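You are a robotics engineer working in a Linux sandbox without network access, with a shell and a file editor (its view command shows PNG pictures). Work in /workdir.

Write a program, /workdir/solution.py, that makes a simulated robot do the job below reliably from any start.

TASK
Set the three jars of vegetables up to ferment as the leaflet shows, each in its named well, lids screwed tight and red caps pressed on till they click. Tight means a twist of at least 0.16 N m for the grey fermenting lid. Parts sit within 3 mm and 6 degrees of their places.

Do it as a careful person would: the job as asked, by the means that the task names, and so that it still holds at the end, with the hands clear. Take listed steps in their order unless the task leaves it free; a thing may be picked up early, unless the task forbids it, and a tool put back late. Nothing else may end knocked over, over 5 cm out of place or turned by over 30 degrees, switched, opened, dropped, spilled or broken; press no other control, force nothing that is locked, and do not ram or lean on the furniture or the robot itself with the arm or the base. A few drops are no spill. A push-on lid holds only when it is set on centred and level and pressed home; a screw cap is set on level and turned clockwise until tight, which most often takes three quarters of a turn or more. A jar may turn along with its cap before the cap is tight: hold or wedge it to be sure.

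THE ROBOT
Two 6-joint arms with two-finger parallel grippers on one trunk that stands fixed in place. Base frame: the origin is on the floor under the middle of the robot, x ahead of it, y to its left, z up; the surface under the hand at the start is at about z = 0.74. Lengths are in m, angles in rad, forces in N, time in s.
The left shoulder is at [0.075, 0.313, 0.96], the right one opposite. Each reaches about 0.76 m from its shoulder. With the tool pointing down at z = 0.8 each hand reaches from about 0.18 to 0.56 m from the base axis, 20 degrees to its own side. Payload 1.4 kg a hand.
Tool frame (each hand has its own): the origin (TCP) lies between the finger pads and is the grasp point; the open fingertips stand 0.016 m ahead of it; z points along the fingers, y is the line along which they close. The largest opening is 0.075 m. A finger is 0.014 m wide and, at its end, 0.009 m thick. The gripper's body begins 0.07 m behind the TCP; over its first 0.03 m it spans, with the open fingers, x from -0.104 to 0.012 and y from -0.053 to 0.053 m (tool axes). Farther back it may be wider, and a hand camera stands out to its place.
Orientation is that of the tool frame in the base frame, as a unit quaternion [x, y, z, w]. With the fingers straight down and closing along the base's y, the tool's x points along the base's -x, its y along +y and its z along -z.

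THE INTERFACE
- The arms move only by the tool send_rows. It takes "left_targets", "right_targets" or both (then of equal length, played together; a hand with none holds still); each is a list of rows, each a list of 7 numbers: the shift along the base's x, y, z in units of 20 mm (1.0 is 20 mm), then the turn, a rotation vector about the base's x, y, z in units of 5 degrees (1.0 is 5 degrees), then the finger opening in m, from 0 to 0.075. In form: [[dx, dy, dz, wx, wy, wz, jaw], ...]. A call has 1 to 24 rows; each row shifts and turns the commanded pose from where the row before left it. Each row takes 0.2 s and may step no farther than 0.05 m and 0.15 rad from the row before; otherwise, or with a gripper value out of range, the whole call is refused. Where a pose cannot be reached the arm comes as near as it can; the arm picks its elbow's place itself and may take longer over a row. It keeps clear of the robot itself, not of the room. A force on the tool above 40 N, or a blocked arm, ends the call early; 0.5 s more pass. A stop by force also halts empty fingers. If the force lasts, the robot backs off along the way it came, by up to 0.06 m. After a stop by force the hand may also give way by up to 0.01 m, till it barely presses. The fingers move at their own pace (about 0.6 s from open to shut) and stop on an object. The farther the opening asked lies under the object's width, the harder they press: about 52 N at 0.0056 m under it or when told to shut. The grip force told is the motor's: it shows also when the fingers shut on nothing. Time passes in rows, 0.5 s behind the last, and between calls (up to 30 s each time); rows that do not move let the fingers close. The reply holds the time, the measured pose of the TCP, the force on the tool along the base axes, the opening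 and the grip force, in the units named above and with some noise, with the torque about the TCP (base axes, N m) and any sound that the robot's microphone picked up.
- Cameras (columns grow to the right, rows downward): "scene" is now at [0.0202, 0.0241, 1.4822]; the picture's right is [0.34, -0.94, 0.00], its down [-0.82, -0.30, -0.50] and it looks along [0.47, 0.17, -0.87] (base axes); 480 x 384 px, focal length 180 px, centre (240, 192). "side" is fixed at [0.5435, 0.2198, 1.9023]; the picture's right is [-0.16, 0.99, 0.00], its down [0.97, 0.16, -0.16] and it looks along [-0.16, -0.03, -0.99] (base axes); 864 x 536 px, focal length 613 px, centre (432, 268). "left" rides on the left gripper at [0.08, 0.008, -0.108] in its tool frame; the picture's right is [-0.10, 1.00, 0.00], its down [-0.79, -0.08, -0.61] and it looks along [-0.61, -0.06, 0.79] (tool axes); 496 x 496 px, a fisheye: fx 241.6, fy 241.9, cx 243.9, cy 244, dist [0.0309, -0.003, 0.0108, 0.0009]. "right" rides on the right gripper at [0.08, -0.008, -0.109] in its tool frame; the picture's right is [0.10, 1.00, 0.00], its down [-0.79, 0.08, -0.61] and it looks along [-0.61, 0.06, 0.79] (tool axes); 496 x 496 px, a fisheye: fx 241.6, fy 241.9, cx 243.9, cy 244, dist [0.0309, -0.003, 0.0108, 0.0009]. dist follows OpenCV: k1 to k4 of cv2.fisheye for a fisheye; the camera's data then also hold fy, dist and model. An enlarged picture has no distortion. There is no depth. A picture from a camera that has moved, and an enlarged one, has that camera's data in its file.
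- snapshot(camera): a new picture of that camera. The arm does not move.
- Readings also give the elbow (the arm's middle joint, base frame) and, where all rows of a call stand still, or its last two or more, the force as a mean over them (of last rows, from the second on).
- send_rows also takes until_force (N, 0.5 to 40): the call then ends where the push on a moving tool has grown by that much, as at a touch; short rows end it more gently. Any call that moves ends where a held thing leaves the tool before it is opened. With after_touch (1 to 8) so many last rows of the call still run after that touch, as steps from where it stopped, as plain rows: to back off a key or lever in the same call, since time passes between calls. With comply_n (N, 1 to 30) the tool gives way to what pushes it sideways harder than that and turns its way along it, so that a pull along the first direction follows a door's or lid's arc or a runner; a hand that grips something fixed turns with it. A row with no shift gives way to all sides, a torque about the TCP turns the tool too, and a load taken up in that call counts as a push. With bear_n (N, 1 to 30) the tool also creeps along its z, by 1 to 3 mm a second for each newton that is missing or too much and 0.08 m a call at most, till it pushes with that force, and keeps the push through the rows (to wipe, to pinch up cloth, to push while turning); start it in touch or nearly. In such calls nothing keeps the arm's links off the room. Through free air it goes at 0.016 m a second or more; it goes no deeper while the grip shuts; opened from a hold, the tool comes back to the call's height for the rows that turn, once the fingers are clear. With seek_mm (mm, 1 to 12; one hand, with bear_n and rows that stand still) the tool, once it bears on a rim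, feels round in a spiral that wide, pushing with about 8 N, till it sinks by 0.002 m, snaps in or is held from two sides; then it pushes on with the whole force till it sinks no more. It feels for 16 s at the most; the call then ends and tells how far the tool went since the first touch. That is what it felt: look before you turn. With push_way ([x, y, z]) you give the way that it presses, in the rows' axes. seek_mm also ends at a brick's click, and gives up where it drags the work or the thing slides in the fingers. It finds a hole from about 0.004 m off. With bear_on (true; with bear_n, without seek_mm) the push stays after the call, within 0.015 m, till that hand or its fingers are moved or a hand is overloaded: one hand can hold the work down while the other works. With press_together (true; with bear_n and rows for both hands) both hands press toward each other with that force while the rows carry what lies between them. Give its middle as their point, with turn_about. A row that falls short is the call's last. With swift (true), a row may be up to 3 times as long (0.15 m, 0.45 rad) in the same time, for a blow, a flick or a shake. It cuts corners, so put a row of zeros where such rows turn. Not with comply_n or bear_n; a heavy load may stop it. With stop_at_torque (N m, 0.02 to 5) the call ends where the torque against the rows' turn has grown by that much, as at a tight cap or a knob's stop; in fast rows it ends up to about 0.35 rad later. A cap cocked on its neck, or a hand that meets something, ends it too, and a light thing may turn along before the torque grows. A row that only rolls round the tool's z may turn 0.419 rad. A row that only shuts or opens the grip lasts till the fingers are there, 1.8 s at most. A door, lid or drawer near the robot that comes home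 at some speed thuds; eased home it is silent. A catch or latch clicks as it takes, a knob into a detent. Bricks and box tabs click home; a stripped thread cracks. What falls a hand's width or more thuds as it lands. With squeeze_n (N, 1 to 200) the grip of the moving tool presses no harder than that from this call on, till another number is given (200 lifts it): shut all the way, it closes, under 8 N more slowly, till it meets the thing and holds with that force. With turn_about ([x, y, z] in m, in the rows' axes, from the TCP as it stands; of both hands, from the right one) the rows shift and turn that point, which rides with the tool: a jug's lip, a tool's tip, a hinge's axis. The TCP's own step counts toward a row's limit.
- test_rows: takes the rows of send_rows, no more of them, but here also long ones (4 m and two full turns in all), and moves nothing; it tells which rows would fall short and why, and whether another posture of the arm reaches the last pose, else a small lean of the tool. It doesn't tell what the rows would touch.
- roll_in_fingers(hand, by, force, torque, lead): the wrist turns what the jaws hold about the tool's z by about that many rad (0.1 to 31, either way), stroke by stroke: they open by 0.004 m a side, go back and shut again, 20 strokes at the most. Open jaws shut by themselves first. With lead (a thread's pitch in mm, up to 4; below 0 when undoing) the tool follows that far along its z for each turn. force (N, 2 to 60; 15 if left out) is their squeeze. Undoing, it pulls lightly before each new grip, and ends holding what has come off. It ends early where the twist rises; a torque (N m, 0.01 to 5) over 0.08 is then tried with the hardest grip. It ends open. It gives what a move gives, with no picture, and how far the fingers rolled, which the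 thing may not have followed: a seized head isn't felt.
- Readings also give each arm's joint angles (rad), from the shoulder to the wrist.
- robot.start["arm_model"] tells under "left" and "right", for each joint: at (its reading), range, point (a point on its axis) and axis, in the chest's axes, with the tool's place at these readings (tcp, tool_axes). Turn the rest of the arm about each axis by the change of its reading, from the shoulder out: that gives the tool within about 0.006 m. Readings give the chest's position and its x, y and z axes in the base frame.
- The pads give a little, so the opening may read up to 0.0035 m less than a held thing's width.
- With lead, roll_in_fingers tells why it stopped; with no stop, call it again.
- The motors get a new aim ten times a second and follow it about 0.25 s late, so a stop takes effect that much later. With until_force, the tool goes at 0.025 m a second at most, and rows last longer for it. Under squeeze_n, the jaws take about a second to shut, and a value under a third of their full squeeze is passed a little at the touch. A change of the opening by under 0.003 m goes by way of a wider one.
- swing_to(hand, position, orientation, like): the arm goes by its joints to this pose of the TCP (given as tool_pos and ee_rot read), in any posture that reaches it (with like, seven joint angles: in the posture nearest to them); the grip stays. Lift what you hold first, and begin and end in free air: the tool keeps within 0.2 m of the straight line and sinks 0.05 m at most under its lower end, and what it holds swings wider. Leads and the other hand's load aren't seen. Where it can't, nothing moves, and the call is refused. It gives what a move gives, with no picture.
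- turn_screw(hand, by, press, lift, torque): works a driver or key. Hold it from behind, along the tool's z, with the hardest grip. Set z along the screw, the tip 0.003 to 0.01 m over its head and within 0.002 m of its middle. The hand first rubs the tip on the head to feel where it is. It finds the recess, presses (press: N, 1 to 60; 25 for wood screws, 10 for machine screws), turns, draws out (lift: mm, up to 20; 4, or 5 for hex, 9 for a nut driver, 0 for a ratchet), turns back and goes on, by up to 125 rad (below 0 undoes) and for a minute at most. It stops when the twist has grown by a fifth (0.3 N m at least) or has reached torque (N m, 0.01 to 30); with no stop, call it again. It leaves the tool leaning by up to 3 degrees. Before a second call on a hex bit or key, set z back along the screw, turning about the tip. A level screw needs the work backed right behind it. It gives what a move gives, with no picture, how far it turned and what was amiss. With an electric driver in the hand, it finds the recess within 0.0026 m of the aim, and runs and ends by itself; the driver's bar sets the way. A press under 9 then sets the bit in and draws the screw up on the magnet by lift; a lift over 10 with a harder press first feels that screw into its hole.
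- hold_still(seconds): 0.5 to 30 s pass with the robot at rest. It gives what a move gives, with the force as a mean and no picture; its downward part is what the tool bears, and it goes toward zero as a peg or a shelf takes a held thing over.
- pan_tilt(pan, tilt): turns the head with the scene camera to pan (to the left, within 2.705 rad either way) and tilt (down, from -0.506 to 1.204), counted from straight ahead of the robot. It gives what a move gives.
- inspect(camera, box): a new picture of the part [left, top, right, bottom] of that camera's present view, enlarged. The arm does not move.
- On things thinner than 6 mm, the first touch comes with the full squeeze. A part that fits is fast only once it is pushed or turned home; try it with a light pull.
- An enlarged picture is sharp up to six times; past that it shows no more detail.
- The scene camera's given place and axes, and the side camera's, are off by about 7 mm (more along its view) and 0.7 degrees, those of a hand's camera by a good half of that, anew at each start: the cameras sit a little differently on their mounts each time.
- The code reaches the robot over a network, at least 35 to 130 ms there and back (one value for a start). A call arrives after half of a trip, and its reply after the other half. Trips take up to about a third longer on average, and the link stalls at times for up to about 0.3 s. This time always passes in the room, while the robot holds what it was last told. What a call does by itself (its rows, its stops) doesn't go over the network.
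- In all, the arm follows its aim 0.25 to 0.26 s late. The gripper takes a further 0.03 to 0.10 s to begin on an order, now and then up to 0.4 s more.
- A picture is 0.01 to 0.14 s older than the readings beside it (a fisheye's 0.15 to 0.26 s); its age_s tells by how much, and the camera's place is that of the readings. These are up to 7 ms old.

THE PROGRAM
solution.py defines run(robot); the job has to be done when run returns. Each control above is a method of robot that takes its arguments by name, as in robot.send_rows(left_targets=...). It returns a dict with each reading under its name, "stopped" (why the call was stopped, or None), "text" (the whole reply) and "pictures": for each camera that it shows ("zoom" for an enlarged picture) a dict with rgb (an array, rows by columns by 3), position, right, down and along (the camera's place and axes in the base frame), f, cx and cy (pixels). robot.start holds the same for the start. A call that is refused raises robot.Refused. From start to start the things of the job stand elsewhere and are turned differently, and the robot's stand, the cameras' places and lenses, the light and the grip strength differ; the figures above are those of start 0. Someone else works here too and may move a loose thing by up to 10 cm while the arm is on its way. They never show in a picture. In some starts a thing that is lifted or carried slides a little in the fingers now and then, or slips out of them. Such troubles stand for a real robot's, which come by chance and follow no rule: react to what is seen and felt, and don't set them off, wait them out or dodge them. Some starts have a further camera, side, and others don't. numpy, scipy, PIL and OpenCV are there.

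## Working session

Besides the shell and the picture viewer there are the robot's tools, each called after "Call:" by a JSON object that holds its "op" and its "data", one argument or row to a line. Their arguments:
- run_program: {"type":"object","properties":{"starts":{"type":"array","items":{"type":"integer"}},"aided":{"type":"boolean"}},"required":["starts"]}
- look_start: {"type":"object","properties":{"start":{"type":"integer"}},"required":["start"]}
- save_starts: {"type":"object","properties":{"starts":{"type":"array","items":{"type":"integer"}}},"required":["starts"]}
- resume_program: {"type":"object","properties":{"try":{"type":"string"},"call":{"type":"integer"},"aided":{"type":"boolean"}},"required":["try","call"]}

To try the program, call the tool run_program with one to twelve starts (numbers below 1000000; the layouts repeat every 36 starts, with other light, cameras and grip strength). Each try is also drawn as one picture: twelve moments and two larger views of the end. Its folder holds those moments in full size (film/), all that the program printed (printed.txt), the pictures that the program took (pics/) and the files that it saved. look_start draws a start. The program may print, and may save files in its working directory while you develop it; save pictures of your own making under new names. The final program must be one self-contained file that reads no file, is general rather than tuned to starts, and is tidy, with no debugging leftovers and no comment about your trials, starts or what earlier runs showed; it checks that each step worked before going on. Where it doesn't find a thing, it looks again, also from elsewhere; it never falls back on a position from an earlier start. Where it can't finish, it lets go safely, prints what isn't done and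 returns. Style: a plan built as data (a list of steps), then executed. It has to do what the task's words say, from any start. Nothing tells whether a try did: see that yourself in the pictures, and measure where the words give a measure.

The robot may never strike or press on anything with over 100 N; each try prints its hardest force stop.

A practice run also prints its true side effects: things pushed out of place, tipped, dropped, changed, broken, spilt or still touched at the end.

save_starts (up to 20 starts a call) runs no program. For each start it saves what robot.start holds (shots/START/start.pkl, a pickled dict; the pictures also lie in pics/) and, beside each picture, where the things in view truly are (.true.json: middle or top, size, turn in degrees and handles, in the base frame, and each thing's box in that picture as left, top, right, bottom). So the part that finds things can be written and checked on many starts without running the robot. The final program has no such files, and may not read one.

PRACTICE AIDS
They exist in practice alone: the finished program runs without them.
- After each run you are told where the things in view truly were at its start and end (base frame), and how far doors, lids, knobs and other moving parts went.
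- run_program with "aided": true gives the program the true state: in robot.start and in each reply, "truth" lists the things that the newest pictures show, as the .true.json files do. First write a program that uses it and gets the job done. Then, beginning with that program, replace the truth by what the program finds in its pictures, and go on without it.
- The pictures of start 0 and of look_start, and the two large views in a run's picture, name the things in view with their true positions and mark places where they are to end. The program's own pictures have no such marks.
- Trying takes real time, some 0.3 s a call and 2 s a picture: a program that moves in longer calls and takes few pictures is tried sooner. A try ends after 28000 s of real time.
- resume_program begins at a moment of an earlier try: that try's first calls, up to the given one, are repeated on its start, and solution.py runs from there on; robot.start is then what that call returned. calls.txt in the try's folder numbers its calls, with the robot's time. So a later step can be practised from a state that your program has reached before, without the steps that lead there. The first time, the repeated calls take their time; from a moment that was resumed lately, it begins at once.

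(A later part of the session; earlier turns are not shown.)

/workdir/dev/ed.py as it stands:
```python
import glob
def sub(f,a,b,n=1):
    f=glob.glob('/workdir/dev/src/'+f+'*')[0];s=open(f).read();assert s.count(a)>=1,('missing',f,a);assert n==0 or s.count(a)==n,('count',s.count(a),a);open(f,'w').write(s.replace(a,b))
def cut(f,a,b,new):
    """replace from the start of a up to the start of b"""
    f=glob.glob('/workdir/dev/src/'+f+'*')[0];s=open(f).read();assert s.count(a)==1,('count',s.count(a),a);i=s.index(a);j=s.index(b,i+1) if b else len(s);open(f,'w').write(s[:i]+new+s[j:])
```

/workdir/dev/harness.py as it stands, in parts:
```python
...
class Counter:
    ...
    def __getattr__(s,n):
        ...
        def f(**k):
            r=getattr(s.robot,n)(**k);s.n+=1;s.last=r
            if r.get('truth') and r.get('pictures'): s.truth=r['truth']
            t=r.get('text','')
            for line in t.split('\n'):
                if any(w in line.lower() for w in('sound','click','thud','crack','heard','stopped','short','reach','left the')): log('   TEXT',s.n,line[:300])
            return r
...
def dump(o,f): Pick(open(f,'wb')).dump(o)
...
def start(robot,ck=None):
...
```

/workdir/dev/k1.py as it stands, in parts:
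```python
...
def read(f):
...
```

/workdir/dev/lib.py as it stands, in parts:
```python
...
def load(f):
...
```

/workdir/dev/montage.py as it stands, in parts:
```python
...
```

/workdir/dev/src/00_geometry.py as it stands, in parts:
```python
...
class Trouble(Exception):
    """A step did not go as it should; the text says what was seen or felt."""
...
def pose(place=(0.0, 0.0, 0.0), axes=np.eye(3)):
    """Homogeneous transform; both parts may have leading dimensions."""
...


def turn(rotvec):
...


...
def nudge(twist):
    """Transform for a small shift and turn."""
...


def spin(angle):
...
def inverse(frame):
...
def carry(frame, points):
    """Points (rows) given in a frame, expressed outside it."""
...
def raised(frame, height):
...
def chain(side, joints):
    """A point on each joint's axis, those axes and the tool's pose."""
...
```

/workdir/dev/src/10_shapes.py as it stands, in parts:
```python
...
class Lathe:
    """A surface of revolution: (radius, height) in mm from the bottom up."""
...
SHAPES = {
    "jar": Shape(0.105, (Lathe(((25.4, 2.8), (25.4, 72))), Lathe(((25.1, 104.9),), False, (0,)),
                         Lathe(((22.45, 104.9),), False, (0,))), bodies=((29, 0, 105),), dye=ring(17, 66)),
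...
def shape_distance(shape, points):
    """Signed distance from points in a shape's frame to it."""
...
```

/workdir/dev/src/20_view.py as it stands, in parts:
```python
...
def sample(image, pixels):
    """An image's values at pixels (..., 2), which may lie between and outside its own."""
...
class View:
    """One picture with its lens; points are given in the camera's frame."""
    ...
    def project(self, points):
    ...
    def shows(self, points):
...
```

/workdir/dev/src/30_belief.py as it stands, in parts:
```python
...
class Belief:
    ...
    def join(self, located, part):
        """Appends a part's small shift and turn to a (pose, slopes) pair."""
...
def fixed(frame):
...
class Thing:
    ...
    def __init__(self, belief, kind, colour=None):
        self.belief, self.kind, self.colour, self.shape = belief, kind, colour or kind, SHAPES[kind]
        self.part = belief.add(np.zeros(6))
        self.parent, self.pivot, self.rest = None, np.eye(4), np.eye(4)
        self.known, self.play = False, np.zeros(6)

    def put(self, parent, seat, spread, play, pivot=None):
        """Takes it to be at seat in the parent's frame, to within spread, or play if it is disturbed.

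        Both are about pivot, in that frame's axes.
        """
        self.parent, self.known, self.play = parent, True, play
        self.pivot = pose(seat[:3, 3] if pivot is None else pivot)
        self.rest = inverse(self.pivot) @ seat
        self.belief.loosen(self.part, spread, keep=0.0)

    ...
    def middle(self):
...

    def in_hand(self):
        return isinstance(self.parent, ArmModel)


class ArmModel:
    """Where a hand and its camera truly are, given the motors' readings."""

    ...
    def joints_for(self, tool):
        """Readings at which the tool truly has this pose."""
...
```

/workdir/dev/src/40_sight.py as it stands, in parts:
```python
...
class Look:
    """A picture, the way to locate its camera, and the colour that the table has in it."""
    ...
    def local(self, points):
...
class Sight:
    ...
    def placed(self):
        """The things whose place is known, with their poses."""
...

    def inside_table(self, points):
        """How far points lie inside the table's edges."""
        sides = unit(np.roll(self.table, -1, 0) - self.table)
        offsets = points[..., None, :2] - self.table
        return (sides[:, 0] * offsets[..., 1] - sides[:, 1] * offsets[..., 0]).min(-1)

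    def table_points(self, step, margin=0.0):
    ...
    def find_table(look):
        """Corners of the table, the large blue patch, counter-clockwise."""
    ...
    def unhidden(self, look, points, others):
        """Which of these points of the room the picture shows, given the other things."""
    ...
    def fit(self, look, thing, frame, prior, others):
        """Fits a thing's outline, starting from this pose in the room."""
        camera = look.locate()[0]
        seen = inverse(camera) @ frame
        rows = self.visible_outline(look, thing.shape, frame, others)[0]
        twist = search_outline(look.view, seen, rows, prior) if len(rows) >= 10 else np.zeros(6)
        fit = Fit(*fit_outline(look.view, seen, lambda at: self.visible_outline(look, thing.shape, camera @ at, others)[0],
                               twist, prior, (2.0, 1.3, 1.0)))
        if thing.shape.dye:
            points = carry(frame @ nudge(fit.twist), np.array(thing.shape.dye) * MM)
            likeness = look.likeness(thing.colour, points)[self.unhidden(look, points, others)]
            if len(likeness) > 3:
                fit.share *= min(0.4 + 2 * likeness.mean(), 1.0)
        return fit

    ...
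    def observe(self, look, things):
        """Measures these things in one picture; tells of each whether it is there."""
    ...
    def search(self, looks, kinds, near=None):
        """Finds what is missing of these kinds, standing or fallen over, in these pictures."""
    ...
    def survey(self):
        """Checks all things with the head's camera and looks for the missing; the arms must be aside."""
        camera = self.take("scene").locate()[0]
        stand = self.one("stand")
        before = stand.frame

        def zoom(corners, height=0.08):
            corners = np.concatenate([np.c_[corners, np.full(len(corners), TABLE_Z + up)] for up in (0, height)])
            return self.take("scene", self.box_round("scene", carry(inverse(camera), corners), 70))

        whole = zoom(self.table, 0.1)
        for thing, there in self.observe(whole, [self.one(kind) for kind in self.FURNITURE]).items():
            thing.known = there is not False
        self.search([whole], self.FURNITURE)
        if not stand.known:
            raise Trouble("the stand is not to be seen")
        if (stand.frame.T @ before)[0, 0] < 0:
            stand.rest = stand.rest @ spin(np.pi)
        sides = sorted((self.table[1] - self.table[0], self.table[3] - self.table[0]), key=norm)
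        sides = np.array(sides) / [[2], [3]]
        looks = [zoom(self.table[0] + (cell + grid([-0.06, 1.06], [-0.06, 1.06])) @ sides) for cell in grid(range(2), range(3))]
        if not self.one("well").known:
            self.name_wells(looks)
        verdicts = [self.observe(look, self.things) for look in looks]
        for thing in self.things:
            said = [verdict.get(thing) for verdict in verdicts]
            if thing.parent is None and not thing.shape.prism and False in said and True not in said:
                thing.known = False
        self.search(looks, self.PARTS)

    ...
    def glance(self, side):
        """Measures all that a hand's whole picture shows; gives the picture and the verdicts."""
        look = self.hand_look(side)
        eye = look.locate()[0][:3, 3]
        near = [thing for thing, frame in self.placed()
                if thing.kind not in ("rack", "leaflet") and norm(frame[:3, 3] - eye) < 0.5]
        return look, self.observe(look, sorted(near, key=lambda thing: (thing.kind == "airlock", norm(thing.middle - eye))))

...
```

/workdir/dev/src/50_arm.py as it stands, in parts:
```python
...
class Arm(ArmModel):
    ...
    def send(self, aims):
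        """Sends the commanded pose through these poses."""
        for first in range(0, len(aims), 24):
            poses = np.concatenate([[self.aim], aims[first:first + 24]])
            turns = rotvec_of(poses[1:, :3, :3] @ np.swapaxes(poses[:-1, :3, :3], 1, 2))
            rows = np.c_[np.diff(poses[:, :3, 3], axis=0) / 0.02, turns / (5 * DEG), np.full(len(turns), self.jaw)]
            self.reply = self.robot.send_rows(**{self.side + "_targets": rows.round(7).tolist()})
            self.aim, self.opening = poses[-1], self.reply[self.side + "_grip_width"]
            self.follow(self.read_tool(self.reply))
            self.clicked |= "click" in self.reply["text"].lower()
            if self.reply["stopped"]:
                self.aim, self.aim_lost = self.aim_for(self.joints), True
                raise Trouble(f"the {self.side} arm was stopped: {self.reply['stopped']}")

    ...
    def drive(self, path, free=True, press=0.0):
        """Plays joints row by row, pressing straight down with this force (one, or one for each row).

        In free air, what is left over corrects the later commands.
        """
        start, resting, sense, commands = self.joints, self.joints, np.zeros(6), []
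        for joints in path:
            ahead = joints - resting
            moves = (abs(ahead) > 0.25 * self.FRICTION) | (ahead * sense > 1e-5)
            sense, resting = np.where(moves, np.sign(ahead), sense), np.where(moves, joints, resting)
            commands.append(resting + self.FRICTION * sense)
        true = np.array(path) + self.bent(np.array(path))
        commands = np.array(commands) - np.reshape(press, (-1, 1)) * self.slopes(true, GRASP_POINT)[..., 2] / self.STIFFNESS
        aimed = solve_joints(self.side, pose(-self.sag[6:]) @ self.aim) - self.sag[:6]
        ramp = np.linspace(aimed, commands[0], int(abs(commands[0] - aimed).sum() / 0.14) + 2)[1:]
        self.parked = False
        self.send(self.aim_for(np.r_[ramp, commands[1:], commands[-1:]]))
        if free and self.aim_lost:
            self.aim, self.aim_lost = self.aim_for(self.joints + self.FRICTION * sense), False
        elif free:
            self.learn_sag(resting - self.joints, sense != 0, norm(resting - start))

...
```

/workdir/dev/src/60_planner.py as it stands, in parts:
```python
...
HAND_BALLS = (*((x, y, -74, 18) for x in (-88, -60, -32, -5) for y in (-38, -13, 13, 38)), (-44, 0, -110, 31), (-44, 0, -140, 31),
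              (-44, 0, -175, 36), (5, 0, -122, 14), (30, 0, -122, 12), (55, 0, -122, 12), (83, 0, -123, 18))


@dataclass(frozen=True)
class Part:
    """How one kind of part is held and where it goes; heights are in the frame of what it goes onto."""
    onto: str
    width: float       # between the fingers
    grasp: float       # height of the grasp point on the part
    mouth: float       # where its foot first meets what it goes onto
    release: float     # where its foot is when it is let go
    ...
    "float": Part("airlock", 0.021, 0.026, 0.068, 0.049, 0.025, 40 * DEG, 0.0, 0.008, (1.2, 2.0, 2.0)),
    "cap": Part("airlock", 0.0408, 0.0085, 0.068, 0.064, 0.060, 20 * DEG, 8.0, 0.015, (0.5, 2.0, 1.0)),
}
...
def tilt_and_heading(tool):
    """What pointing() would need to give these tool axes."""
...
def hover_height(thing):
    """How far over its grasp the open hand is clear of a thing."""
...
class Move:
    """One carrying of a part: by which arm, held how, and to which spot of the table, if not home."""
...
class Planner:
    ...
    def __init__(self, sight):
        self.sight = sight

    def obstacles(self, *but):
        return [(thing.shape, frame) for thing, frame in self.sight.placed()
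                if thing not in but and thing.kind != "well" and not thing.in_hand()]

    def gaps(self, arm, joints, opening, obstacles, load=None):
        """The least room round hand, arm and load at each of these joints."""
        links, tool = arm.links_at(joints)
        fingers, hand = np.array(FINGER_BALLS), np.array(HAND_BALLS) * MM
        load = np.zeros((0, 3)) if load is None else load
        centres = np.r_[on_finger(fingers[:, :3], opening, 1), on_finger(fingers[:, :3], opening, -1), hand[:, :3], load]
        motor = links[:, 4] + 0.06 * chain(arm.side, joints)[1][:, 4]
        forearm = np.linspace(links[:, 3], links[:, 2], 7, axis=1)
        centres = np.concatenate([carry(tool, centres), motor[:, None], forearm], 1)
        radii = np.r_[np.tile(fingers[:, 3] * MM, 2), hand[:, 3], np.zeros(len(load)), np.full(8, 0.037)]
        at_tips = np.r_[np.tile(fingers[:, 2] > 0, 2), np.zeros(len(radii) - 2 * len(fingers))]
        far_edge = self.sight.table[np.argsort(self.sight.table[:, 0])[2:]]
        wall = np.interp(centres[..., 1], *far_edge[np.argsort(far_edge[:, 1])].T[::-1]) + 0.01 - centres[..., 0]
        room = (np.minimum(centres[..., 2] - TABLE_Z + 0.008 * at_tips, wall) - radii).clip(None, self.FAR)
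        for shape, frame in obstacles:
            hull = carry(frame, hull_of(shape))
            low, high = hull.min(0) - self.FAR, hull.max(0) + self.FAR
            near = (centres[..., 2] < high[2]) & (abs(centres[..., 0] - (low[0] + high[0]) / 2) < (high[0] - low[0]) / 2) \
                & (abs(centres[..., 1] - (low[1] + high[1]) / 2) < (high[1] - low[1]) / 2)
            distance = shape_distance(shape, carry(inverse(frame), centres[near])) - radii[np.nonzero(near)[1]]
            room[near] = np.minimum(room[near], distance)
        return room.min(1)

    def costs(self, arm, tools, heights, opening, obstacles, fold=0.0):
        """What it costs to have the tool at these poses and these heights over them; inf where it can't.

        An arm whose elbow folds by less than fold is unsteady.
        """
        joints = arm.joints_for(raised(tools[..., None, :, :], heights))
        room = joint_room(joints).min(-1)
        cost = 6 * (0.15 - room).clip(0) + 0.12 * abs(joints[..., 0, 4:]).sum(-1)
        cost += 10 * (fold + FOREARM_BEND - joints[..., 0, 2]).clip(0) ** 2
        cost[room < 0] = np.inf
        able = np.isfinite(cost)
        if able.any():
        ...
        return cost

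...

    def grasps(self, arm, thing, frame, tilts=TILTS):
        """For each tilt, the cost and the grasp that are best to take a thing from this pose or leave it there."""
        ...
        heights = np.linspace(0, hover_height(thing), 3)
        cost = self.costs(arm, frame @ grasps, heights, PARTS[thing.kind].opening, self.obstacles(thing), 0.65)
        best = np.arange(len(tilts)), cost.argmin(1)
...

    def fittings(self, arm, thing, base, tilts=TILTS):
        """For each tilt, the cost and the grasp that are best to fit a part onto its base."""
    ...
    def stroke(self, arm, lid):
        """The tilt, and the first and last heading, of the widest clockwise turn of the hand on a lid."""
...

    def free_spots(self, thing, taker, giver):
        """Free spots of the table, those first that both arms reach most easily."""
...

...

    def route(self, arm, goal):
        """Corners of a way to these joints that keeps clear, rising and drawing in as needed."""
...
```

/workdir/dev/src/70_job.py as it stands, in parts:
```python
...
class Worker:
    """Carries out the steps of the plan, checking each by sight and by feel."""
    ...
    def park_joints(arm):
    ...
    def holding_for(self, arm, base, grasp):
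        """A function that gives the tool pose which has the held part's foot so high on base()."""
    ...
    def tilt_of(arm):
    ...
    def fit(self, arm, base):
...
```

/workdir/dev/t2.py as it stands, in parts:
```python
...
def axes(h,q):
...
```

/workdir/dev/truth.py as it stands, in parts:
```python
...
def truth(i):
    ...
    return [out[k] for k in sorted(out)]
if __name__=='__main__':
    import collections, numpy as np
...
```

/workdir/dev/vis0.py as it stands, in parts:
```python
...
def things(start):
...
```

View /workdir/dev/m.png

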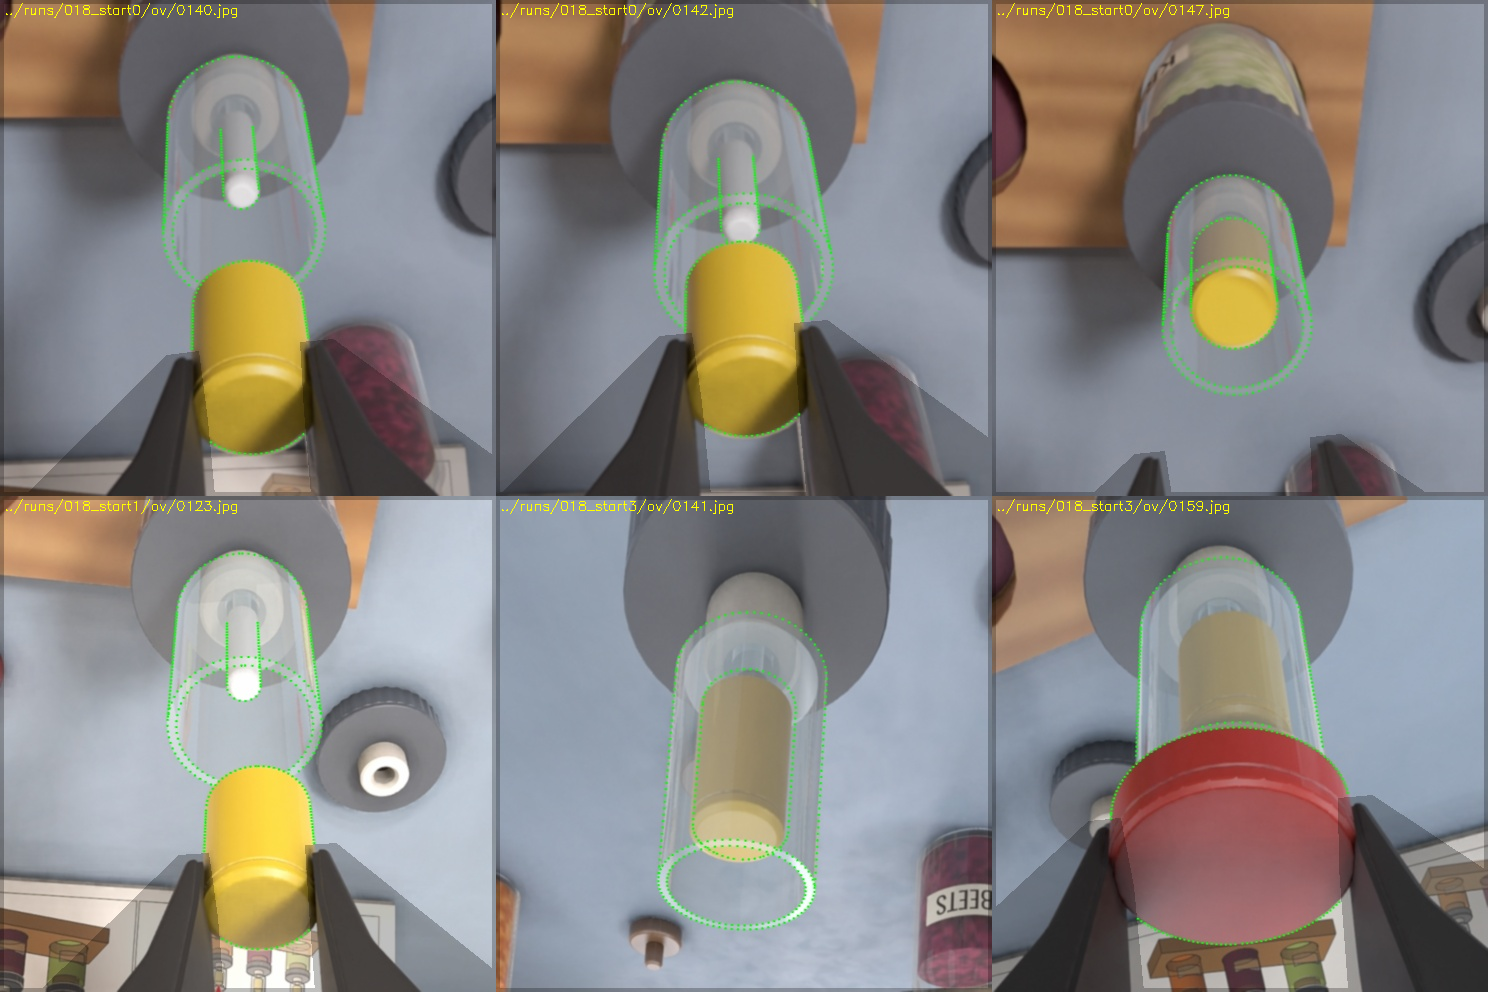

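```bash
cd /workdir/dev
for s in 0 1 2 3; do sed -n '/STEP lid/,/STEP air/p' ../runs/018_start$s/log.txt | grep -E 'p14|p30' | awk '{for(i=1;i<=NF;i++) if($i=="Tz") printf "%s ",$(i+1); }'; echo; done; grep -o '[a-z]*:MISS' ../runs/01[2568]_start*/log.txt | sort | uniq -c; grep -h -A1 -E 'grip.*0.018' ../runs/012_start5/log.txt | head; grep -h 'wei-true' ../runs/012_start5/log.txt | cut -c1-150 | tail -5; ls ../shots/*/pics/*side.png | wc -l
```

```text
0.09 0.11 0.03 0.06 0.09 0.05 0.07 0.26 0.35 0.39 
0.09 0.08 0.05 0.07 0.09 0.05 0.07 0.24 0.51 
0.05 0.09 0.04 0.05 0.05 0.08 0.06 0.21 0.32 0.45 
0.06 0.06 0.00 0.06 0.05 0.05 0.06 0.22 0.37 0.37 
      2 ../runs/015_start5/log.txt:lid:MISS
      2 ../runs/016_start5/log.txt:flo:MISS
      2 ../runs/016_start5/log.txt:lid:MISS
      2 ../runs/018_start0/log.txt:lid:MISS
      1 ../runs/018_start1/log.txt:jar:MISS
      1 ../runs/018_start1/log.txt:wel:MISS
      1 ../runs/018_start2/log.txt:lid:MISS
      1 ../runs/018_start2/log.txt:wel:MISS
      1 ../runs/018_start3/log.txt:flo:MISS
      1 ../runs/018_start3/log.txt:jar:MISS
  grip 123 (0.0187,) -> 18.5 f 0.1 moved[-0.2 -0.3 -0.7]
  drv 124 l n9 at[350.8 290.6 912.0] miss[0.4 0.3 -1.1] dq[-0.0 0.2 0.1 -0.2 0.1 0.2] F[0.1 -0.1 -2.7] Tz 0.07 w 18.5  
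--
  grip 147 (0.0187,) -> 18.4 f 0.1 moved[0.9 -0.5 -0.7]
  drv 148 l n9 at[357.1 189.4 914.4] miss[-1.1 -0.9 -0.3] dq[-0.2 -0.2 0.3 -0.2 -0.1 0.0] F[0.0 0.5 -1.9] Tz 0.01 w 18.4  
--
  grip 192 (0.0187,) -> 18.4 f 0.0 moved[-2.4 1.3 -1.9]
  drv 193 l n9 at[356.8 93.7 913.9] miss[0.3 0.2 -1.2] dq[0.1 0.2 -0.0 -0.1 -0.0 0.1] F[0.1 -0.1 -1.9] Tz -0.02 w 18.4  
  look 175 jar:0.79[-0.7 -1.1 -0.1] wei:0.84[-0.3 0.3 0.3]  jar-true[-2.9 -1.3 2.1] lean 0.8/0 wei-true[-0.0 -3.2 -0.9] lean 0.3/2
  look 181 jar:0.65[-0.5 0.5 -0.6] wei:0.81[-0.1 0.2 0.1]  jar-true[-2.9 -1.3 2.1] lean 0.8/0 wei-true[-0.2 -2.3 -1.9] lean 0.3/2
  look 183 jar:0.82[0.1 -0.4 0.8] wei:0.86[-0.2 0.2 0.2]  jar-true[-2.9 -1.3 2.1] lean 0.8/0 wei-true[-0.4 -3.0 -0.3] lean 0.3/2
  look 186 jar:0.81[-0.2 -0.3 0.0] wei:0.83[-0.1 0.2 0.1]  jar-true[-2.9 -1.3 2.1] lean 0.8/0 wei-true[-0.7 -2.6 -0.4] lean 0.5/2
  look 194 jar:0.83[-1.0 0.6 -0.1] wei:0.69[0.4 -0.4 0.8]  jar-true[-2.9 -1.3 2.1] lean 0.7/0 wei-true[-2.9 -0.1 2.3] lean 0.8/0
18
```

```bash
cd /workdir/dev; grep -H -E '(lid|jar|wel):MISS' ../runs/018_start*/log.txt | cut -c9-200; f=""; for s in 0 1 2 3; do for n in $(grep -E '(lid|jar|wel):MISS' ../runs/018_start$s/log.txt | awk '{print $2}'); do f="$f ../runs/018_start$s/ov/$(printf %04d $n).jpg"; done; done; python montage.py m.png 3 1 $f
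```

```text
018_start0/log.txt:  look 80 lid:MISS  lid-true[-5.0 -1.1 1.9] lean 0.1/0
018_start0/log.txt:  look 92 lid:MISS  lid-true[-4.4 -0.9 2.6] lean 0.1/0
018_start1/log.txt:  look 15 jar:MISS jar:0.63 wei:0.69 wei:0.81 lid:0.98 wei:0.82 jar:0.71 flo:0.99 lid:0.91 
018_start1/log.txt:  look 26 jar:0.69 wel:MISS wel:1.00[-5.1 -2.4 1.2] sta:0.95 jar:0.84 wei:0.68 cap:0.87 wel:1.00 flo:0.67 cap:0.97 lid:0.88 wei:0.79 lid:0.90 
018_start2/log.txt:  look 26 jar:0.57 wel:MISS flo:0.90[-5.8 -0.7 -2.5] wel:1.00 sta:0.90 wei:0.72 wel:0.99 lid:0.78 flo:0.99 lid:0.87 jar:0.64 flo:0.99 wei:0.77 
018_start2/log.txt:  look 64 lid:MISS 
018_start3/log.txt:  look 15 jar:MISS jar:0.72[-1.4 -2.1 2.2] wei:0.84 wei:0.76 lid:0.90 jar:0.75 
```

View /workdir/dev/m.png

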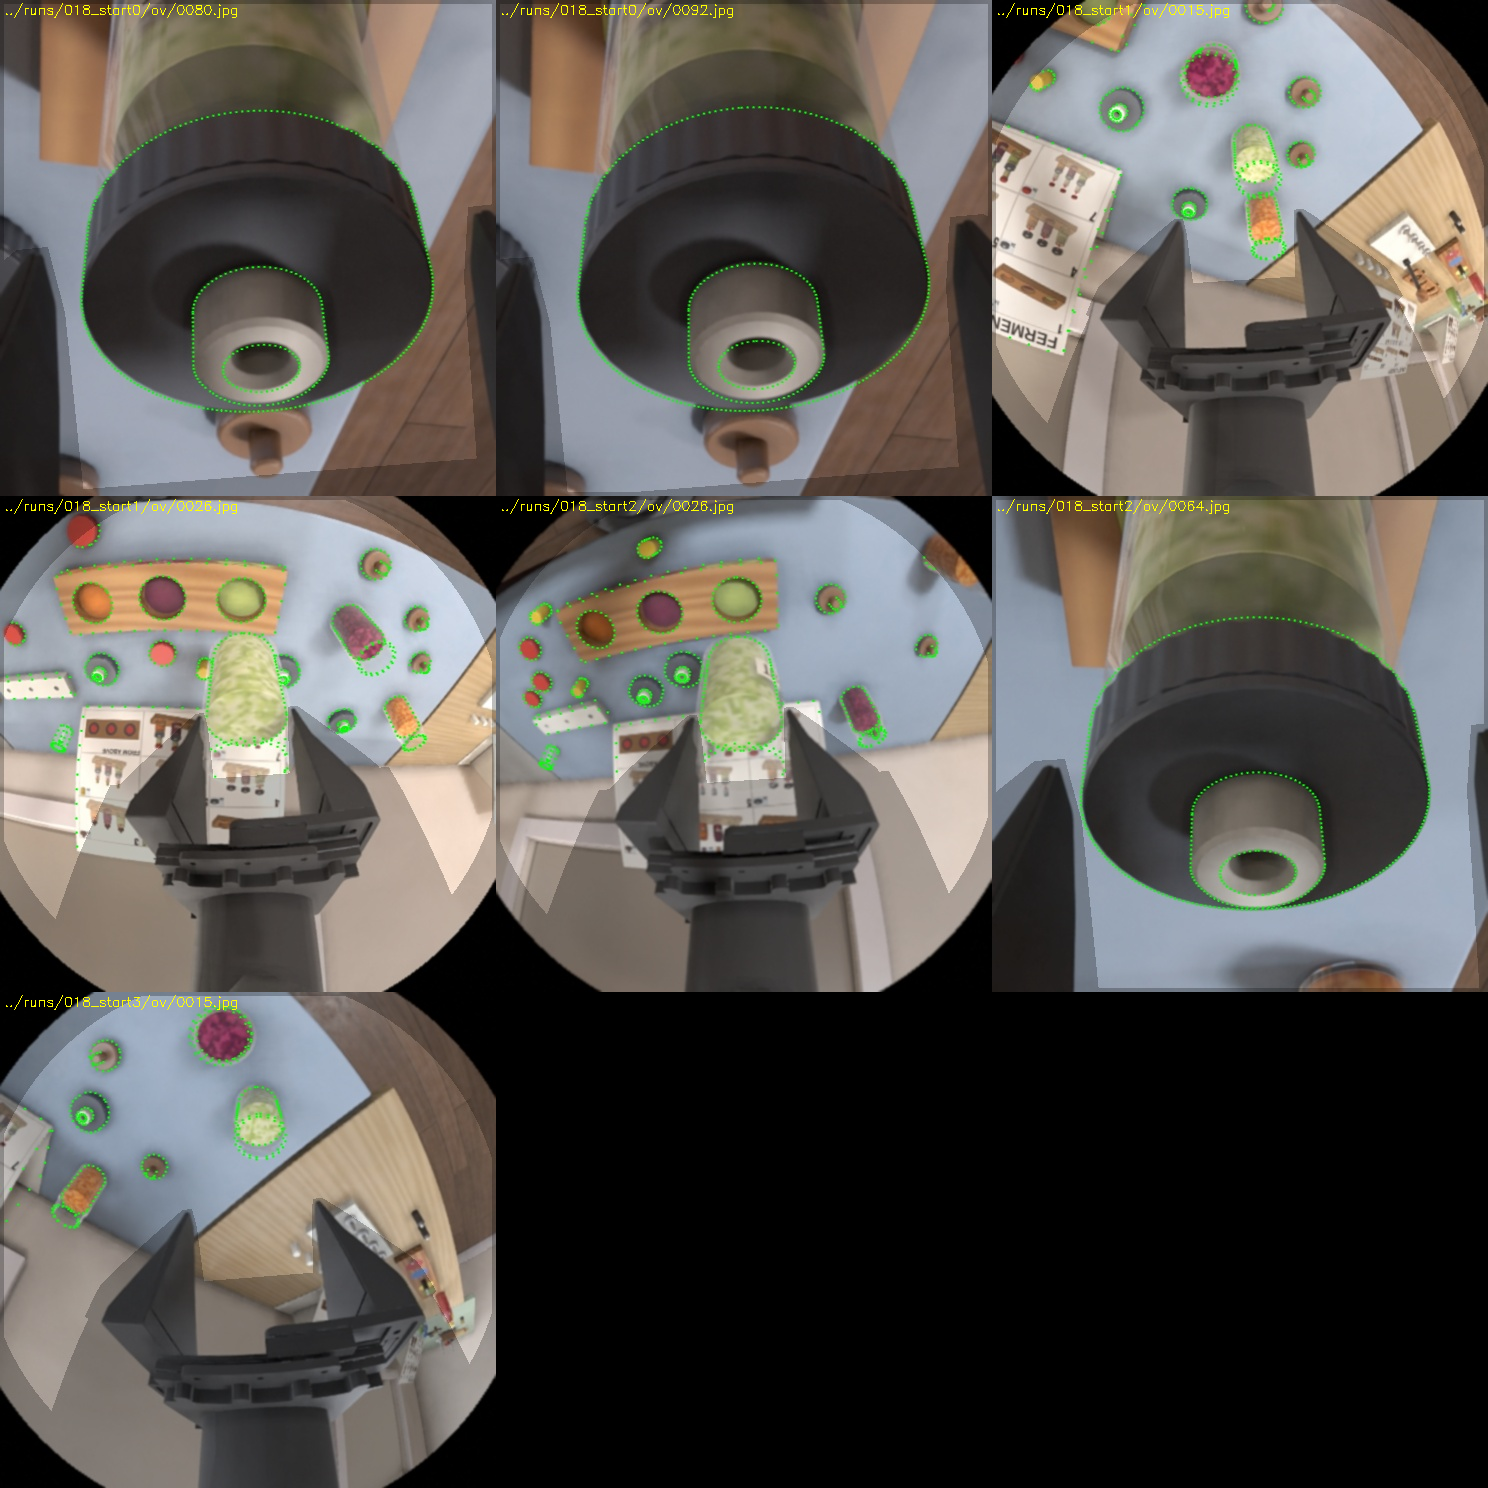

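```bash
cd /workdir/dev; python - <<'E'
from ed import *
# ---- shapes / sight
sub('10',"(Lathe(((25.4, 2.8), (25.4, 72))), Lathe","(Lathe(((25.4, 2.8), (25.4, 72)), rings=(1,)), Lathe")
sub('40','''        if thing.shape.dye:
            points = carry(frame @ nudge(fit.twist), np.array(thing.shape.dye) * MM)
            likeness = look.likeness(thing.colour, points)[self.unhidden(look, points, others)]
            if len(likeness) > 3:
                fit.share *= min(0.4 + 2 * likeness.mean(), 1.0)
''','''        if thing.shape.dye and not (thing.known and thing.parent):
            points = carry(frame @ nudge(fit.twist), np.array(thing.shape.dye) * MM)
            likeness = look.likeness(thing.colour, points)[self.unhidden(look, points, others)]
            if len(likeness) > 3:
                fit.share *= min((0.65 if thing.known else 0.4) + 2 * likeness.mean(), 1.0)
''')
sub('40','''        return look, self.observe(look, sorted(near, key=lambda thing: (thing.kind == "airlock", norm(thing.middle - eye))))''',
'''        plainness = {"stand": 0, "well": 2, "jar": 2, "airlock": 3}
        return look, self.observe(look, sorted(near, key=lambda thing: (plainness.get(thing.kind, 1), norm(thing.middle - eye))))''')
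sub('40','''    def inside_table(self''','''    def lose(self, thing):
        """Forgets where a thing is, and with it all that sat on it."""
        thing.known, thing.parent, thing.home = False, None, False
        for other in self.things:
            if other.parent is thing:
                self.lose(other)

    def inside_table(self''')
sub('40','''            if thing.parent is None and not thing.shape.prism and False in said and True not in said:
                thing.known = False
''','''            if (thing.parent is None or thing.kind == "cap") and not thing.shape.prism and False in said and True not in said:
                self.lose(thing)
''')
sub('30',"self.known, self.play = False, np.zeros(6)","self.known, self.home, self.play = False, False, np.zeros(6)")
sub('30',"self.parent, self.known, self.play = parent, True, play","self.parent, self.known, self.home, self.play = parent, True, False, play")
sub('30','''    def in_hand(self):
        return isinstance(self.parent, ArmModel)
''','''    def in_hand(self):
        return isinstance(self.parent, ArmModel)

    def is_loose(self):
        return self.known and self.parent is None and not self.shape.prism
''')
# ---- arm
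sub('50','''self.clicked |= "click" in self.reply["text"].lower()''','''self.clicked |= any(sound in self.reply["text"].lower() for sound in ("click", "snap"))''')
sub('50','''        if free and self.aim_lost:''','''        if free and norm((chain(self.side, path[-1])[2] - chain(self.side, self.joints)[2])[:3, 3]) > 0.02 + 0.03 * self.aim_lost:
            raise Trouble(f"the {self.side} arm did not get where it should")
        if free and self.aim_lost:''')
# ---- planner
sub('60','''              (-44, 0, -175, 36), (5, 0, -122, 14), (30, 0, -122, 12), (55, 0, -122, 12), (83, 0, -123, 18))
''','''              (-44, 0, -175, 36), (5, 0, -122, 14), (30, 0, -122, 12), (55, 0, -122, 12), (83, 0, -123, 18))


def room_from_robot(side, points):
    """Distance from points to the shelf that carries the arms and to the foot of this arm."""
    x, y, z = np.moveaxis(points, -1, 0)
    shelf = np.stack([x - 0.172, abs(y) - 0.44, abs(z - 0.849) - 0.019], -1)
    foot = np.stack([np.hypot(x - ARM_FOOT[side][0], y - ARM_FOOT[side][1]) - 0.068, abs(z - 0.96) - 0.1], -1)
    return np.minimum(*(norm(over.clip(0), axis=-1) + over.max(-1).clip(None, 0) for over in (shelf, foot)))
''')
sub('60','''        motor = links[:, 4] + 0.06 * chain(arm.side, joints)[1][:, 4]
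''','''        _, axes, told_tool = chain(arm.side, joints)
        from_robot = room_from_robot(arm.side, carry(told_tool, centres))
        motor = links[:, 4] + 0.06 * axes[:, 4]
''')
sub('60','''        for shape, frame in obstacles:
            hull''','''        room[:, :-8] = np.minimum(room[:, :-8], from_robot - radii[:-8])
        for shape, frame in obstacles:
            hull''')
sub('60','''        self.sight = sight

    def obstacles(self, *but):
        return [(thing.shape, frame) for thing, frame in self.sight.placed()
                if thing not in but and thing.kind != "well" and not thing.in_hand()]
''','''        self.sight, self.grudges = sight, []

    def obstacles(self, *but):
        return [(thing.shape, frame) for thing, frame in self.sight.placed()
                if thing not in but and thing.kind != "well" and not thing.in_hand()]

    def obstacles_later(self, thing):
        """What will stand in the way when it is a thing's turn."""
        kinds = list(PARTS)[:list(PARTS).index(thing.kind) + 1]
        obstacles = self.obstacles(thing, *(other for kind in kinds[:-1] for other in self.sight.all(kind)))
        for well in self.sight.all("well"):
            frames = {"well": well.frame}
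            for kind in kinds:
                frames[kind] = raised(frames[PARTS[kind].onto], PARTS[kind].seat)
                obstacles.append((SHAPES[kind], frames[kind]))
        return obstacles
''')
sub('60','''        cost[room < 0] = np.inf
''','''        for side, tool in self.grudges:
            apart = norm((tools - tool)[..., :3, :] * [1.3, 1.3, 1.3, 30], axis=(-2, -1))
            cost += 2.0 * np.exp(-apart ** 2) * (side == arm.side)
        cost[room < 0] = np.inf
''')
sub('60','''    def grasps(self, arm, thing, frame, tilts=TILTS):''','''    def grasps(self, arm, thing, frame, tilts=TILTS, obstacles=None):''')
sub('60',"PARTS[thing.kind].opening, self.obstacles(thing), 0.65)","PARTS[thing.kind].opening, obstacles or self.obstacles(thing), 0.65)")
cut('60',"    def free_spots(","    def route(",'''    def free_spots(self, thing, taker, giver, obstacles):
        """Free spots of the table, those first that both arms reach most easily."""
        spots = self.sight.table_points(0.015, 0.05)
        room = np.min([shape_distance(shape, carry(inverse(frame), spots + 0.01 * UP))
                       for shape, frame in obstacles], 0) - thing.shape.bodies[-1][0] * MM
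        reach = [norm((spots - ARM_FOOT[arm.side])[:, :2], axis=1) for arm in (taker, giver)]
        cost = 25 * (0.07 - room).clip(0) + 6 * (abs(reach[0] - 0.41) - 0.07).clip(0) + 3 * (reach[1] - 0.5).clip(0)
        cost += 10 * (0.28 - spots[:, 0]).clip(0) + 0.5 * norm(spots - thing.middle, axis=1)
        chosen = []
        for index in np.argsort(cost):
            if room[index] > 0.022 and len(chosen) < 8 and all(norm(spots[index] - spot) > 0.05 for spot in chosen):
                chosen.append(spots[index])
        return chosen

    def relays(self, giver, thing, picks, taker, onward=0.0, later=()):
        """Moves that take a thing, with these costs and grasps, to spots where the taker can get it."""
        obstacles = self.obstacles(thing) + list(later)
        for spot in self.free_spots(thing, taker, giver, obstacles):
            again = (self.grasps(taker, thing, pose(spot), obstacles=later)[0] + onward).min()
            there = picks[0] + self.grasps(giver, thing, pose(spot))[0]
            yield Move(there.min() + again, giver, thing, picks[1][there.argmin()], spot)

    def best_move(self, things, base):
        """The easiest next move toward having one of these like things on the base."""
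        arms = list(self.sight.arms.values())
        fits = {arm: self.fittings(arm, things[0], base)[0] for arm in arms}
        taker = min(arms, key=lambda arm: fits[arm].min())
        moves, picks = [], {}
        for thing, arm in itertools.product(things, arms):
            cost, grasps = picks[thing, arm] = self.grasps(arm, thing, thing.frame)
            best = (cost + fits[arm]).argmin()
            moves.append(Move(cost[best] + fits[arm][best], arm, thing, grasps[best]))
        onward = fits[taker] + 1.0 + 0.6 * (things[0].kind == "airlock")
        for (thing, arm), pick in sorted(picks.items(), key=lambda entry: entry[1][0].min()):
            if pick[0].min() + onward.min() < min(move.cost for move in moves):
                moves += self.relays(arm, thing, pick, taker, onward)
        return min(moves, key=lambda move: move.cost)

    def way_out(self, thing):
        """A move that takes a thing from where the growing stacks would hem it in, if it needs one."""
        arms, later = list(self.sight.arms.values()), self.obstacles_later(thing)
        hemmed = min(self.grasps(arm, thing, thing.frame, obstacles=later)[0].min() for arm in arms)
        if hemmed < 2.0:
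            return None
        moves = [move for arm in arms for picks in [self.grasps(arm, thing, thing.frame)] if picks[0].min() < hemmed - 1.0
                 for move in self.relays(arm, thing, picks, self.sight.arms["left"], later=later) if move.cost < hemmed]
        return min(moves, key=lambda move: move.cost, default=None)

''')
sub('60','"cap": Part("airlock", 0.0408, 0.0085, 0.068, 0.064, 0.060,','"cap": Part("airlock", 0.0408, 0.0085, 0.068, 0.061, 0.059,')
E
cat > p2.py <<'E'
# offline planner dry run on the saved layouts: truth parts + furniture found in the side picture
from lib import *
from truth import truth
import sys,time,types
src=open('src/70_job.py').read()
def world(i):
    st=pickle.load(open(f'../shots/{i}/start.pkl','rb'));W=Worker(types.SimpleNamespace(start=st));S=W.sight
    f=f'furn{i}.pkl'
    if not os.path.exists(f):
        v=View(st['pictures']['side']);look=Look(v,lambda:fixed(v.told),None);S.table=S.find_table(look)
        p=look.local(S.table_points(.012));t=sample(v.tone,v.project(p))[v.shows(p)];t=t[(t[:,1]-t[:,0]>.1)&(t[:,2]>4)];look.table_tone=np.median(t,0)
        S.search([look],('leaflet','rack'));pickle.dump((S.table,[(k,S.one(k).frame) for k in('leaflet','rack') if S.one(k).known]),open(f,'wb'))
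    S.table,F=pickle.load(open(f,'rb'))
    for k,fr in F: S.lay(S.one(k),fr,2)
    for t in truth(i):
        k=t['name'].split()[-1];c=np.array(t['centre'])
        th=S.one('jar',t['name'].split()[0]) if k=='jar' else next(x for x in S.all(k) if not x.known)
        if k=='stand':
            S.lay(th,pose([*c[:2],TABLE_Z])@spin(t['yaw']*DEG+np.pi/2),2)
            for j,n in enumerate(VEGETABLES): S.one('well',n).put(th,pose([0,(1-j)*WELL_PITCH,WELL_FLOOR]),np.zeros(6),np.zeros(6))
        elif t['tilt']>45: S.lay(th,pose([*c[:2],TABLE_Z])@spin(t['yaw']*DEG)@pose([-.034,0,.017],turn([0,np.pi/2,0])),2)
        else: S.lay(th,pose([*c[:2],TABLE_Z]),2)
    for a in W.arms.values(): a.joints=W.park_joints(a)
    S.aimed={'left','right'}
    return W,[k for k,_ in F]
def do(W,m,base):
    a,t=m.arm,m.thing;part=PARTS[t.kind];P=W.planner
    for o in W.arms.values():
        if o is not a: P.route(o,W.park_joints(o));o.joints=W.park_joints(o)
    tool=t.frame@m.grasp;a.opening=part.opening;P.route(a,a.joints_for(raised(tool,hover_height(t))))
    t.put(a,inverse(m.grasp),np.zeros(6),np.zeros(6));a.held=t;a.opening=part.width;a.joints=a.joints_for(raised(tool,.025));tl=W.tilt_of(a)
    try:
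        if m.spot is None: c,gr=P.fittings(a,t,base,tl);g2=a.joints_for(W.holding_for(a,lambda:base.frame,gr[0])(part.mouth+.025))
        else: c,gr=P.grasps(a,t,pose(m.spot),tl);g2=a.joints_for(W.holding_for(a,lambda:pose(m.spot),gr[0])(.02))
        P.route(a,g2);a.joints=g2
    finally:
        a.held=None
        if m.spot is None: t.put(base,pose([0,0,part.seat]),np.zeros(6),np.zeros(6))
        else: W.sight.lay(t,pose(m.spot),2);a.joints=a.joints_for(raised(t.frame@gr[0],hover_height(t)))
    if t.kind=='lid' and m.spot is None: P.stroke(a,t)
def dry(i):
    W,F=world(i);S=W.sight;P=W.planner;out=[];t0=time.time();stack={v:{'well':S.one('well',v)} for v in VEGETABLES}
    def run(m,base,tag):
        p=m.thing.middle;s=f"{tag}{m.thing.kind[:3]}{m.arm.side[0].upper()}"+(f"{m.cost:.1f}@{p[0]:.2f},{p[1]:.2f}t{tilt_and_heading(m.grasp)[0]/DEG:.0f}" if m.cost>3.5 or tag else '')+('>' if m.spot is not None else '')
        try: do(W,m,base)
        except Trouble as e: s+=f'!!{e}'
        out.append(s)
    for kind in PARTS:
        if kind in('jar','airlock'):
            for t in S.things:
                if t.is_loose():
                    m=P.way_out(t)
                    if m: run(m,None,'OUT')
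        for v in VEGETABLES:
            base=stack[v][PARTS[kind].onto]
            for _ in range(4):
                L=[t for t in S.all(kind) if t.is_loose() and t.colour in(kind,v)]
                m=P.best_move(L,base) if L else None
                if m and not np.isfinite(m.cost): out.append(f'!!INF {kind} {[t.middle[:2].round(3).tolist() for t in L]}');[S.lose(t) for t in L];m=None
                if m is None: t=next(x for x in S.all(kind) if not x.known and x.colour in(kind,v));t.put(base,pose([0,0,PARTS[kind].seat]),np.zeros(6),np.zeros(6));stack[v][kind]=t;break
                run(m,base,'')
                if m.spot is None: stack[v][kind]=m.thing;break
    print(i,[k for k in('leaflet','rack') if k not in F],' '.join(out),'%.0fs'%(time.time()-t0),flush=True)
if __name__=='__main__':
    for i in map(int,sys.argv[1:]): dry(i)
E
(python p2.py 0 1 2 3 4 5 6 7 8 > o1.txt 2>&1 &) ; python p2.py 9 10 11 12 13 14 15 16 17 > o2.txt 2>&1; sleep 15; cat o1.txt o2.txt
```

```text
0 [] jarL jarL jarL weiL weiL weiL lidL lidL airL airL airR floL floL floR capL 23s
1 [] jarL jarL jarL weiL weiL weiL lidL lidL> lidL airL airL airR> airL floL floL floR capL 32s
2 ['rack'] jarL jarL jarL weiL weiL weiL> weiL lidL lidL airL airR> airL airR floL floL floR capL 32s
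3 [] jarL jarL jarL weiL weiL weiL lidL lidL airL airR airR floR floR floR capL 26s
4 [] jarL jarL jarL weiL weiL weiL lidL lidL airL airR airR> airL floL floL floR capL 31s
5 [] jarL jarL jarL weiL weiL weiL lidL lidL airL airL> airL airR6.8@0.40,-0.08t55 floL floL floR capL 27s
6 [] jarL jarL jarL weiL weiL weiL> weiL lidL lidL airL airL airR floL floL floR capL 22s
7 [] jarL jarL jarL weiL weiL weiL lidL lidL airL airR airR floL floR floR capL 22s
8 [] jarL jarL jarL weiL weiL weiL lidL lidL airL airR airR> airL floR floL floR> floL capL 23s
9 [] jarL jarL jarL weiL weiL weiL lidL lidR> lidL airL airR> airL !!INF airlock [[0.797, -0.182]] floR> floL floR floL capR> capL 38s
10 ['leaflet'] jarL jarL jarL weiL weiL weiL lidL lidR airR airR airR> airR floL floL floR capR 30s
11 [] jarL jarL jarL weiL weiL weiL lidL lidL airL airL airR floL floL floR capL 27s
12 [] jarL jarL jarL weiL weiL weiL lidL !!INF lid [[0.783, 0.373]] airL airL airL floL floL floR capL 22s
13 [] jarL jarL jarL weiL weiL weiL lidL lidL> lidL airL airR> airL airR floL floL floL capL 29s
14 [] jarL jarL jarL weiL weiL weiL lidL lidL> lidL airR> airL airR airR> airL floL floL floR capL 30s
15 [] jarL jarL jarL> jarL weiL weiL weiL lidL lidL airL airR> airL airR> airL floL floR> floL floR capL 32s
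16 [] jarL jarL jarL weiL weiL weiL lidL lidL airR> airL airR> airL airR> airL floL floL floL capR> capL 34s
17 [] jarL jarL jarL weiL weiL weiL> weiL lidL lidL airL airL airR> airL floL floL floR> floL capL 30s
```

```bash
cd /workdir/dev; rm furn*.pkl; python - <<'E'
s=open('p2.py').read()
s=s.replace("S.search([look],('leaflet','rack'));pickle.dump((S.table,[(k,S.one(k).frame) for k in('leaflet','rack') if S.one(k).known]),open(f,'wb'))",
"""S.search([look],('leaflet','rack','stand','jar','cap','lid'));T=[np.array(t['centre']) for t in truth(i)]
        pickle.dump((S.table,[(t.kind,t.frame) for t in S.things if t.known and (t.kind in('leaflet','rack') or t.kind in('lid','cap') and min(norm(t.middle-c) for c in T)>.035)]),open(f,'wb'))
        for t in S.things: t.known=False""")
s=s.replace("for k,fr in F: S.lay(S.one(k),fr,2)\n","")
s=s.replace("        for t in truth(i):","    for t in truth(i):")
s=s.replace("    for a in W.arms.values(): a.joints","    for k,fr in F:\n        for x in S.all(k):\n            if not x.known: S.lay(x,fr,2);break\n    for a in W.arms.values(): a.joints")
open('p2.py','w').write(s)
E
cat > p3.py <<'E'
from p2 import *
R=[]
for i in range(18):
    W,F=world(i);S=W.sight
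    for t in S.things:
        if t.is_loose(): R.append((min(norm((t.middle-f)[:2]) for f in ARM_FOOT.values()),i,t.kind,t.middle[:2].round(3).tolist(),round(float(S.inside_table(t.middle)),3)))
    print(i,[t.kind for t in S.things if not t.known],S.table.round(2).tolist(),[(k,S.one(k).frame[:2,3].round(2).tolist()) for k in('leaflet','rack')])
for r in sorted(R)[::-1][:22]: print('%.3f'%r[0],*r[1:])
print(sorted(r[3][0] for r in R)[:12],sorted(r[4] for r in R)[:12])
E
python p3.py; python montage.py m.png 2 1 ../shots/{9,12,15,2}/pics/000_side.png
```

```text
0 [] [[0.26, -0.38], [0.8, -0.38], [0.8, 0.79], [0.25, 0.79]] [('leaflet', [0.6, 0.24]), ('rack', [0.54, -0.1])]
1 [] [[0.25, -0.31], [0.8, -0.31], [0.8, 0.85], [0.25, 0.85]] [('leaflet', [0.6, 0.27]), ('rack', [0.53, -0.04])]
2 ['rack', 'cap'] [[0.19, -0.37], [0.74, -0.37], [0.74, 0.8], [0.2, 0.8]] [('leaflet', [0.53, 0.21]), ('rack', [0.0, 0.0])]
3 [] [[0.2, -0.47], [0.71, -0.47], [0.71, 0.46], [0.2, 0.46]] [('leaflet', [0.55, 0.14]), ('rack', [0.48, -0.19])]
4 [] [[0.26, -0.41], [0.8, -0.41], [0.79, 0.75], [0.25, 0.75]] [('leaflet', [0.6, 0.17]), ('rack', [0.53, -0.14])]
5 ['cap', 'cap', 'lid'] [[0.2, 0.29], [0.75, 0.29], [0.75, 0.81], [0.2, 0.81]] [('leaflet', [0.75, 0.73]), ('rack', [0.65, 0.4])]
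6 [] [[0.31, -0.37], [0.85, -0.37], [0.85, 0.8], [0.3, 0.8]] [('leaflet', [0.66, 0.22]), ('rack', [0.59, -0.1])]
7 [] [[0.29, -0.47], [0.83, -0.47], [0.83, 0.69], [0.3, 0.69]] [('leaflet', [0.64, 0.11]), ('rack', [0.58, -0.2])]
8 [] [[0.21, -0.42], [0.75, -0.42], [0.75, 0.74], [0.21, 0.74]] [('leaflet', [0.55, 0.17]), ('rack', [0.49, -0.15])]
9 [] [[0.34, -0.47], [0.87, -0.46], [0.87, 0.69], [0.33, 0.69]] [('leaflet', [0.75, 0.11]), ('rack', [0.62, -0.19])]
10 ['leaflet', 'cap', 'lid'] [[0.21, -0.52], [0.77, -0.52], [0.77, -0.09], [0.21, -0.1]] [('leaflet', [0.0, 0.0]), ('rack', [0.5, -0.25])]
11 [] [[0.24, -0.36], [0.78, -0.36], [0.79, 0.8], [0.25, 0.81]] [('leaflet', [0.6, 0.22]), ('rack', [0.52, -0.09])]
12 [] [[0.31, -0.42], [0.85, -0.42], [0.85, 0.74], [0.3, 0.74]] [('leaflet', [0.65, 0.1]), ('rack', [0.59, -0.15])]
13 [] [[0.29, -0.38], [0.84, -0.38], [0.85, 0.79], [0.3, 0.79]] [('leaflet', [0.85, 0.68]), ('rack', [0.58, -0.1])]
14 [] [[0.26, -0.41], [0.8, -0.41], [0.8, 0.76], [0.26, 0.76]] [('leaflet', [0.61, 0.17]), ('rack', [0.54, -0.14])]
15 [] [[0.3, -0.31], [0.84, -0.31], [0.83, 0.84], [0.29, 0.84]] [('leaflet', [0.65, 0.26]), ('rack', [0.58, -0.04])]
16 [] [[0.29, -0.36], [0.83, -0.36], [0.83, 0.8], [0.29, 0.8]] [('leaflet', [0.64, 0.22]), ('rack', [0.57, -0.09])]
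17 ['cap'] [[0.3, -0.31], [0.84, -0.31], [0.85, 0.85], [0.3, 0.85]] [('leaflet', [0.65, 0.26]), ('rack', [0.58, -0.04])]
0.750 15 jar [0.763, 0.562] 0.072
0.746 9 airlock [0.797, -0.182] 0.073
0.727 12 lid [0.783, 0.373] 0.063
0.695 13 lid [0.723, 0.507] 0.124
0.694 16 airlock [0.721, -0.09] 0.113
0.693 9 jar [0.748, 0.387] 0.121
0.687 15 airlock [0.697, -0.043] 0.139
0.686 17 jar [0.697, 0.555] 0.149
0.683 9 cap [0.733, -0.185] 0.137
0.671 12 jar [0.678, 0.562] 0.168
0.669 4 airlock [0.7, -0.105] 0.095
0.666 15 airlock [0.713, -0.17] 0.123
0.661 1 airlock [0.657, -0.016] 0.141
0.655 7 jar [0.706, 0.41] 0.128
0.645 7 cap [0.705, -0.314] 0.127
0.645 14 lid [0.682, 0.471] 0.117
0.645 17 cap [0.665, -0.076] 0.179
0.644 0 jar [0.642, 0.575] 0.156
0.643 16 jar [0.62, 0.616] 0.184
0.639 6 weight [0.647, 0.553] 0.203
0.639 2 weight [0.64, 0.567] 0.1
0.636 14 airlock [0.689, -0.208] 0.109
[0.234, 0.248, 0.248, 0.257, 0.26, 0.262, 0.263, 0.264, 0.27, 0.271, 0.272, 0.278] [-0.606, -0.565, -0.561, -0.56, -0.463, -0.448, -0.434, -0.414, -0.413, -0.374, -0.353, -0.347]
```

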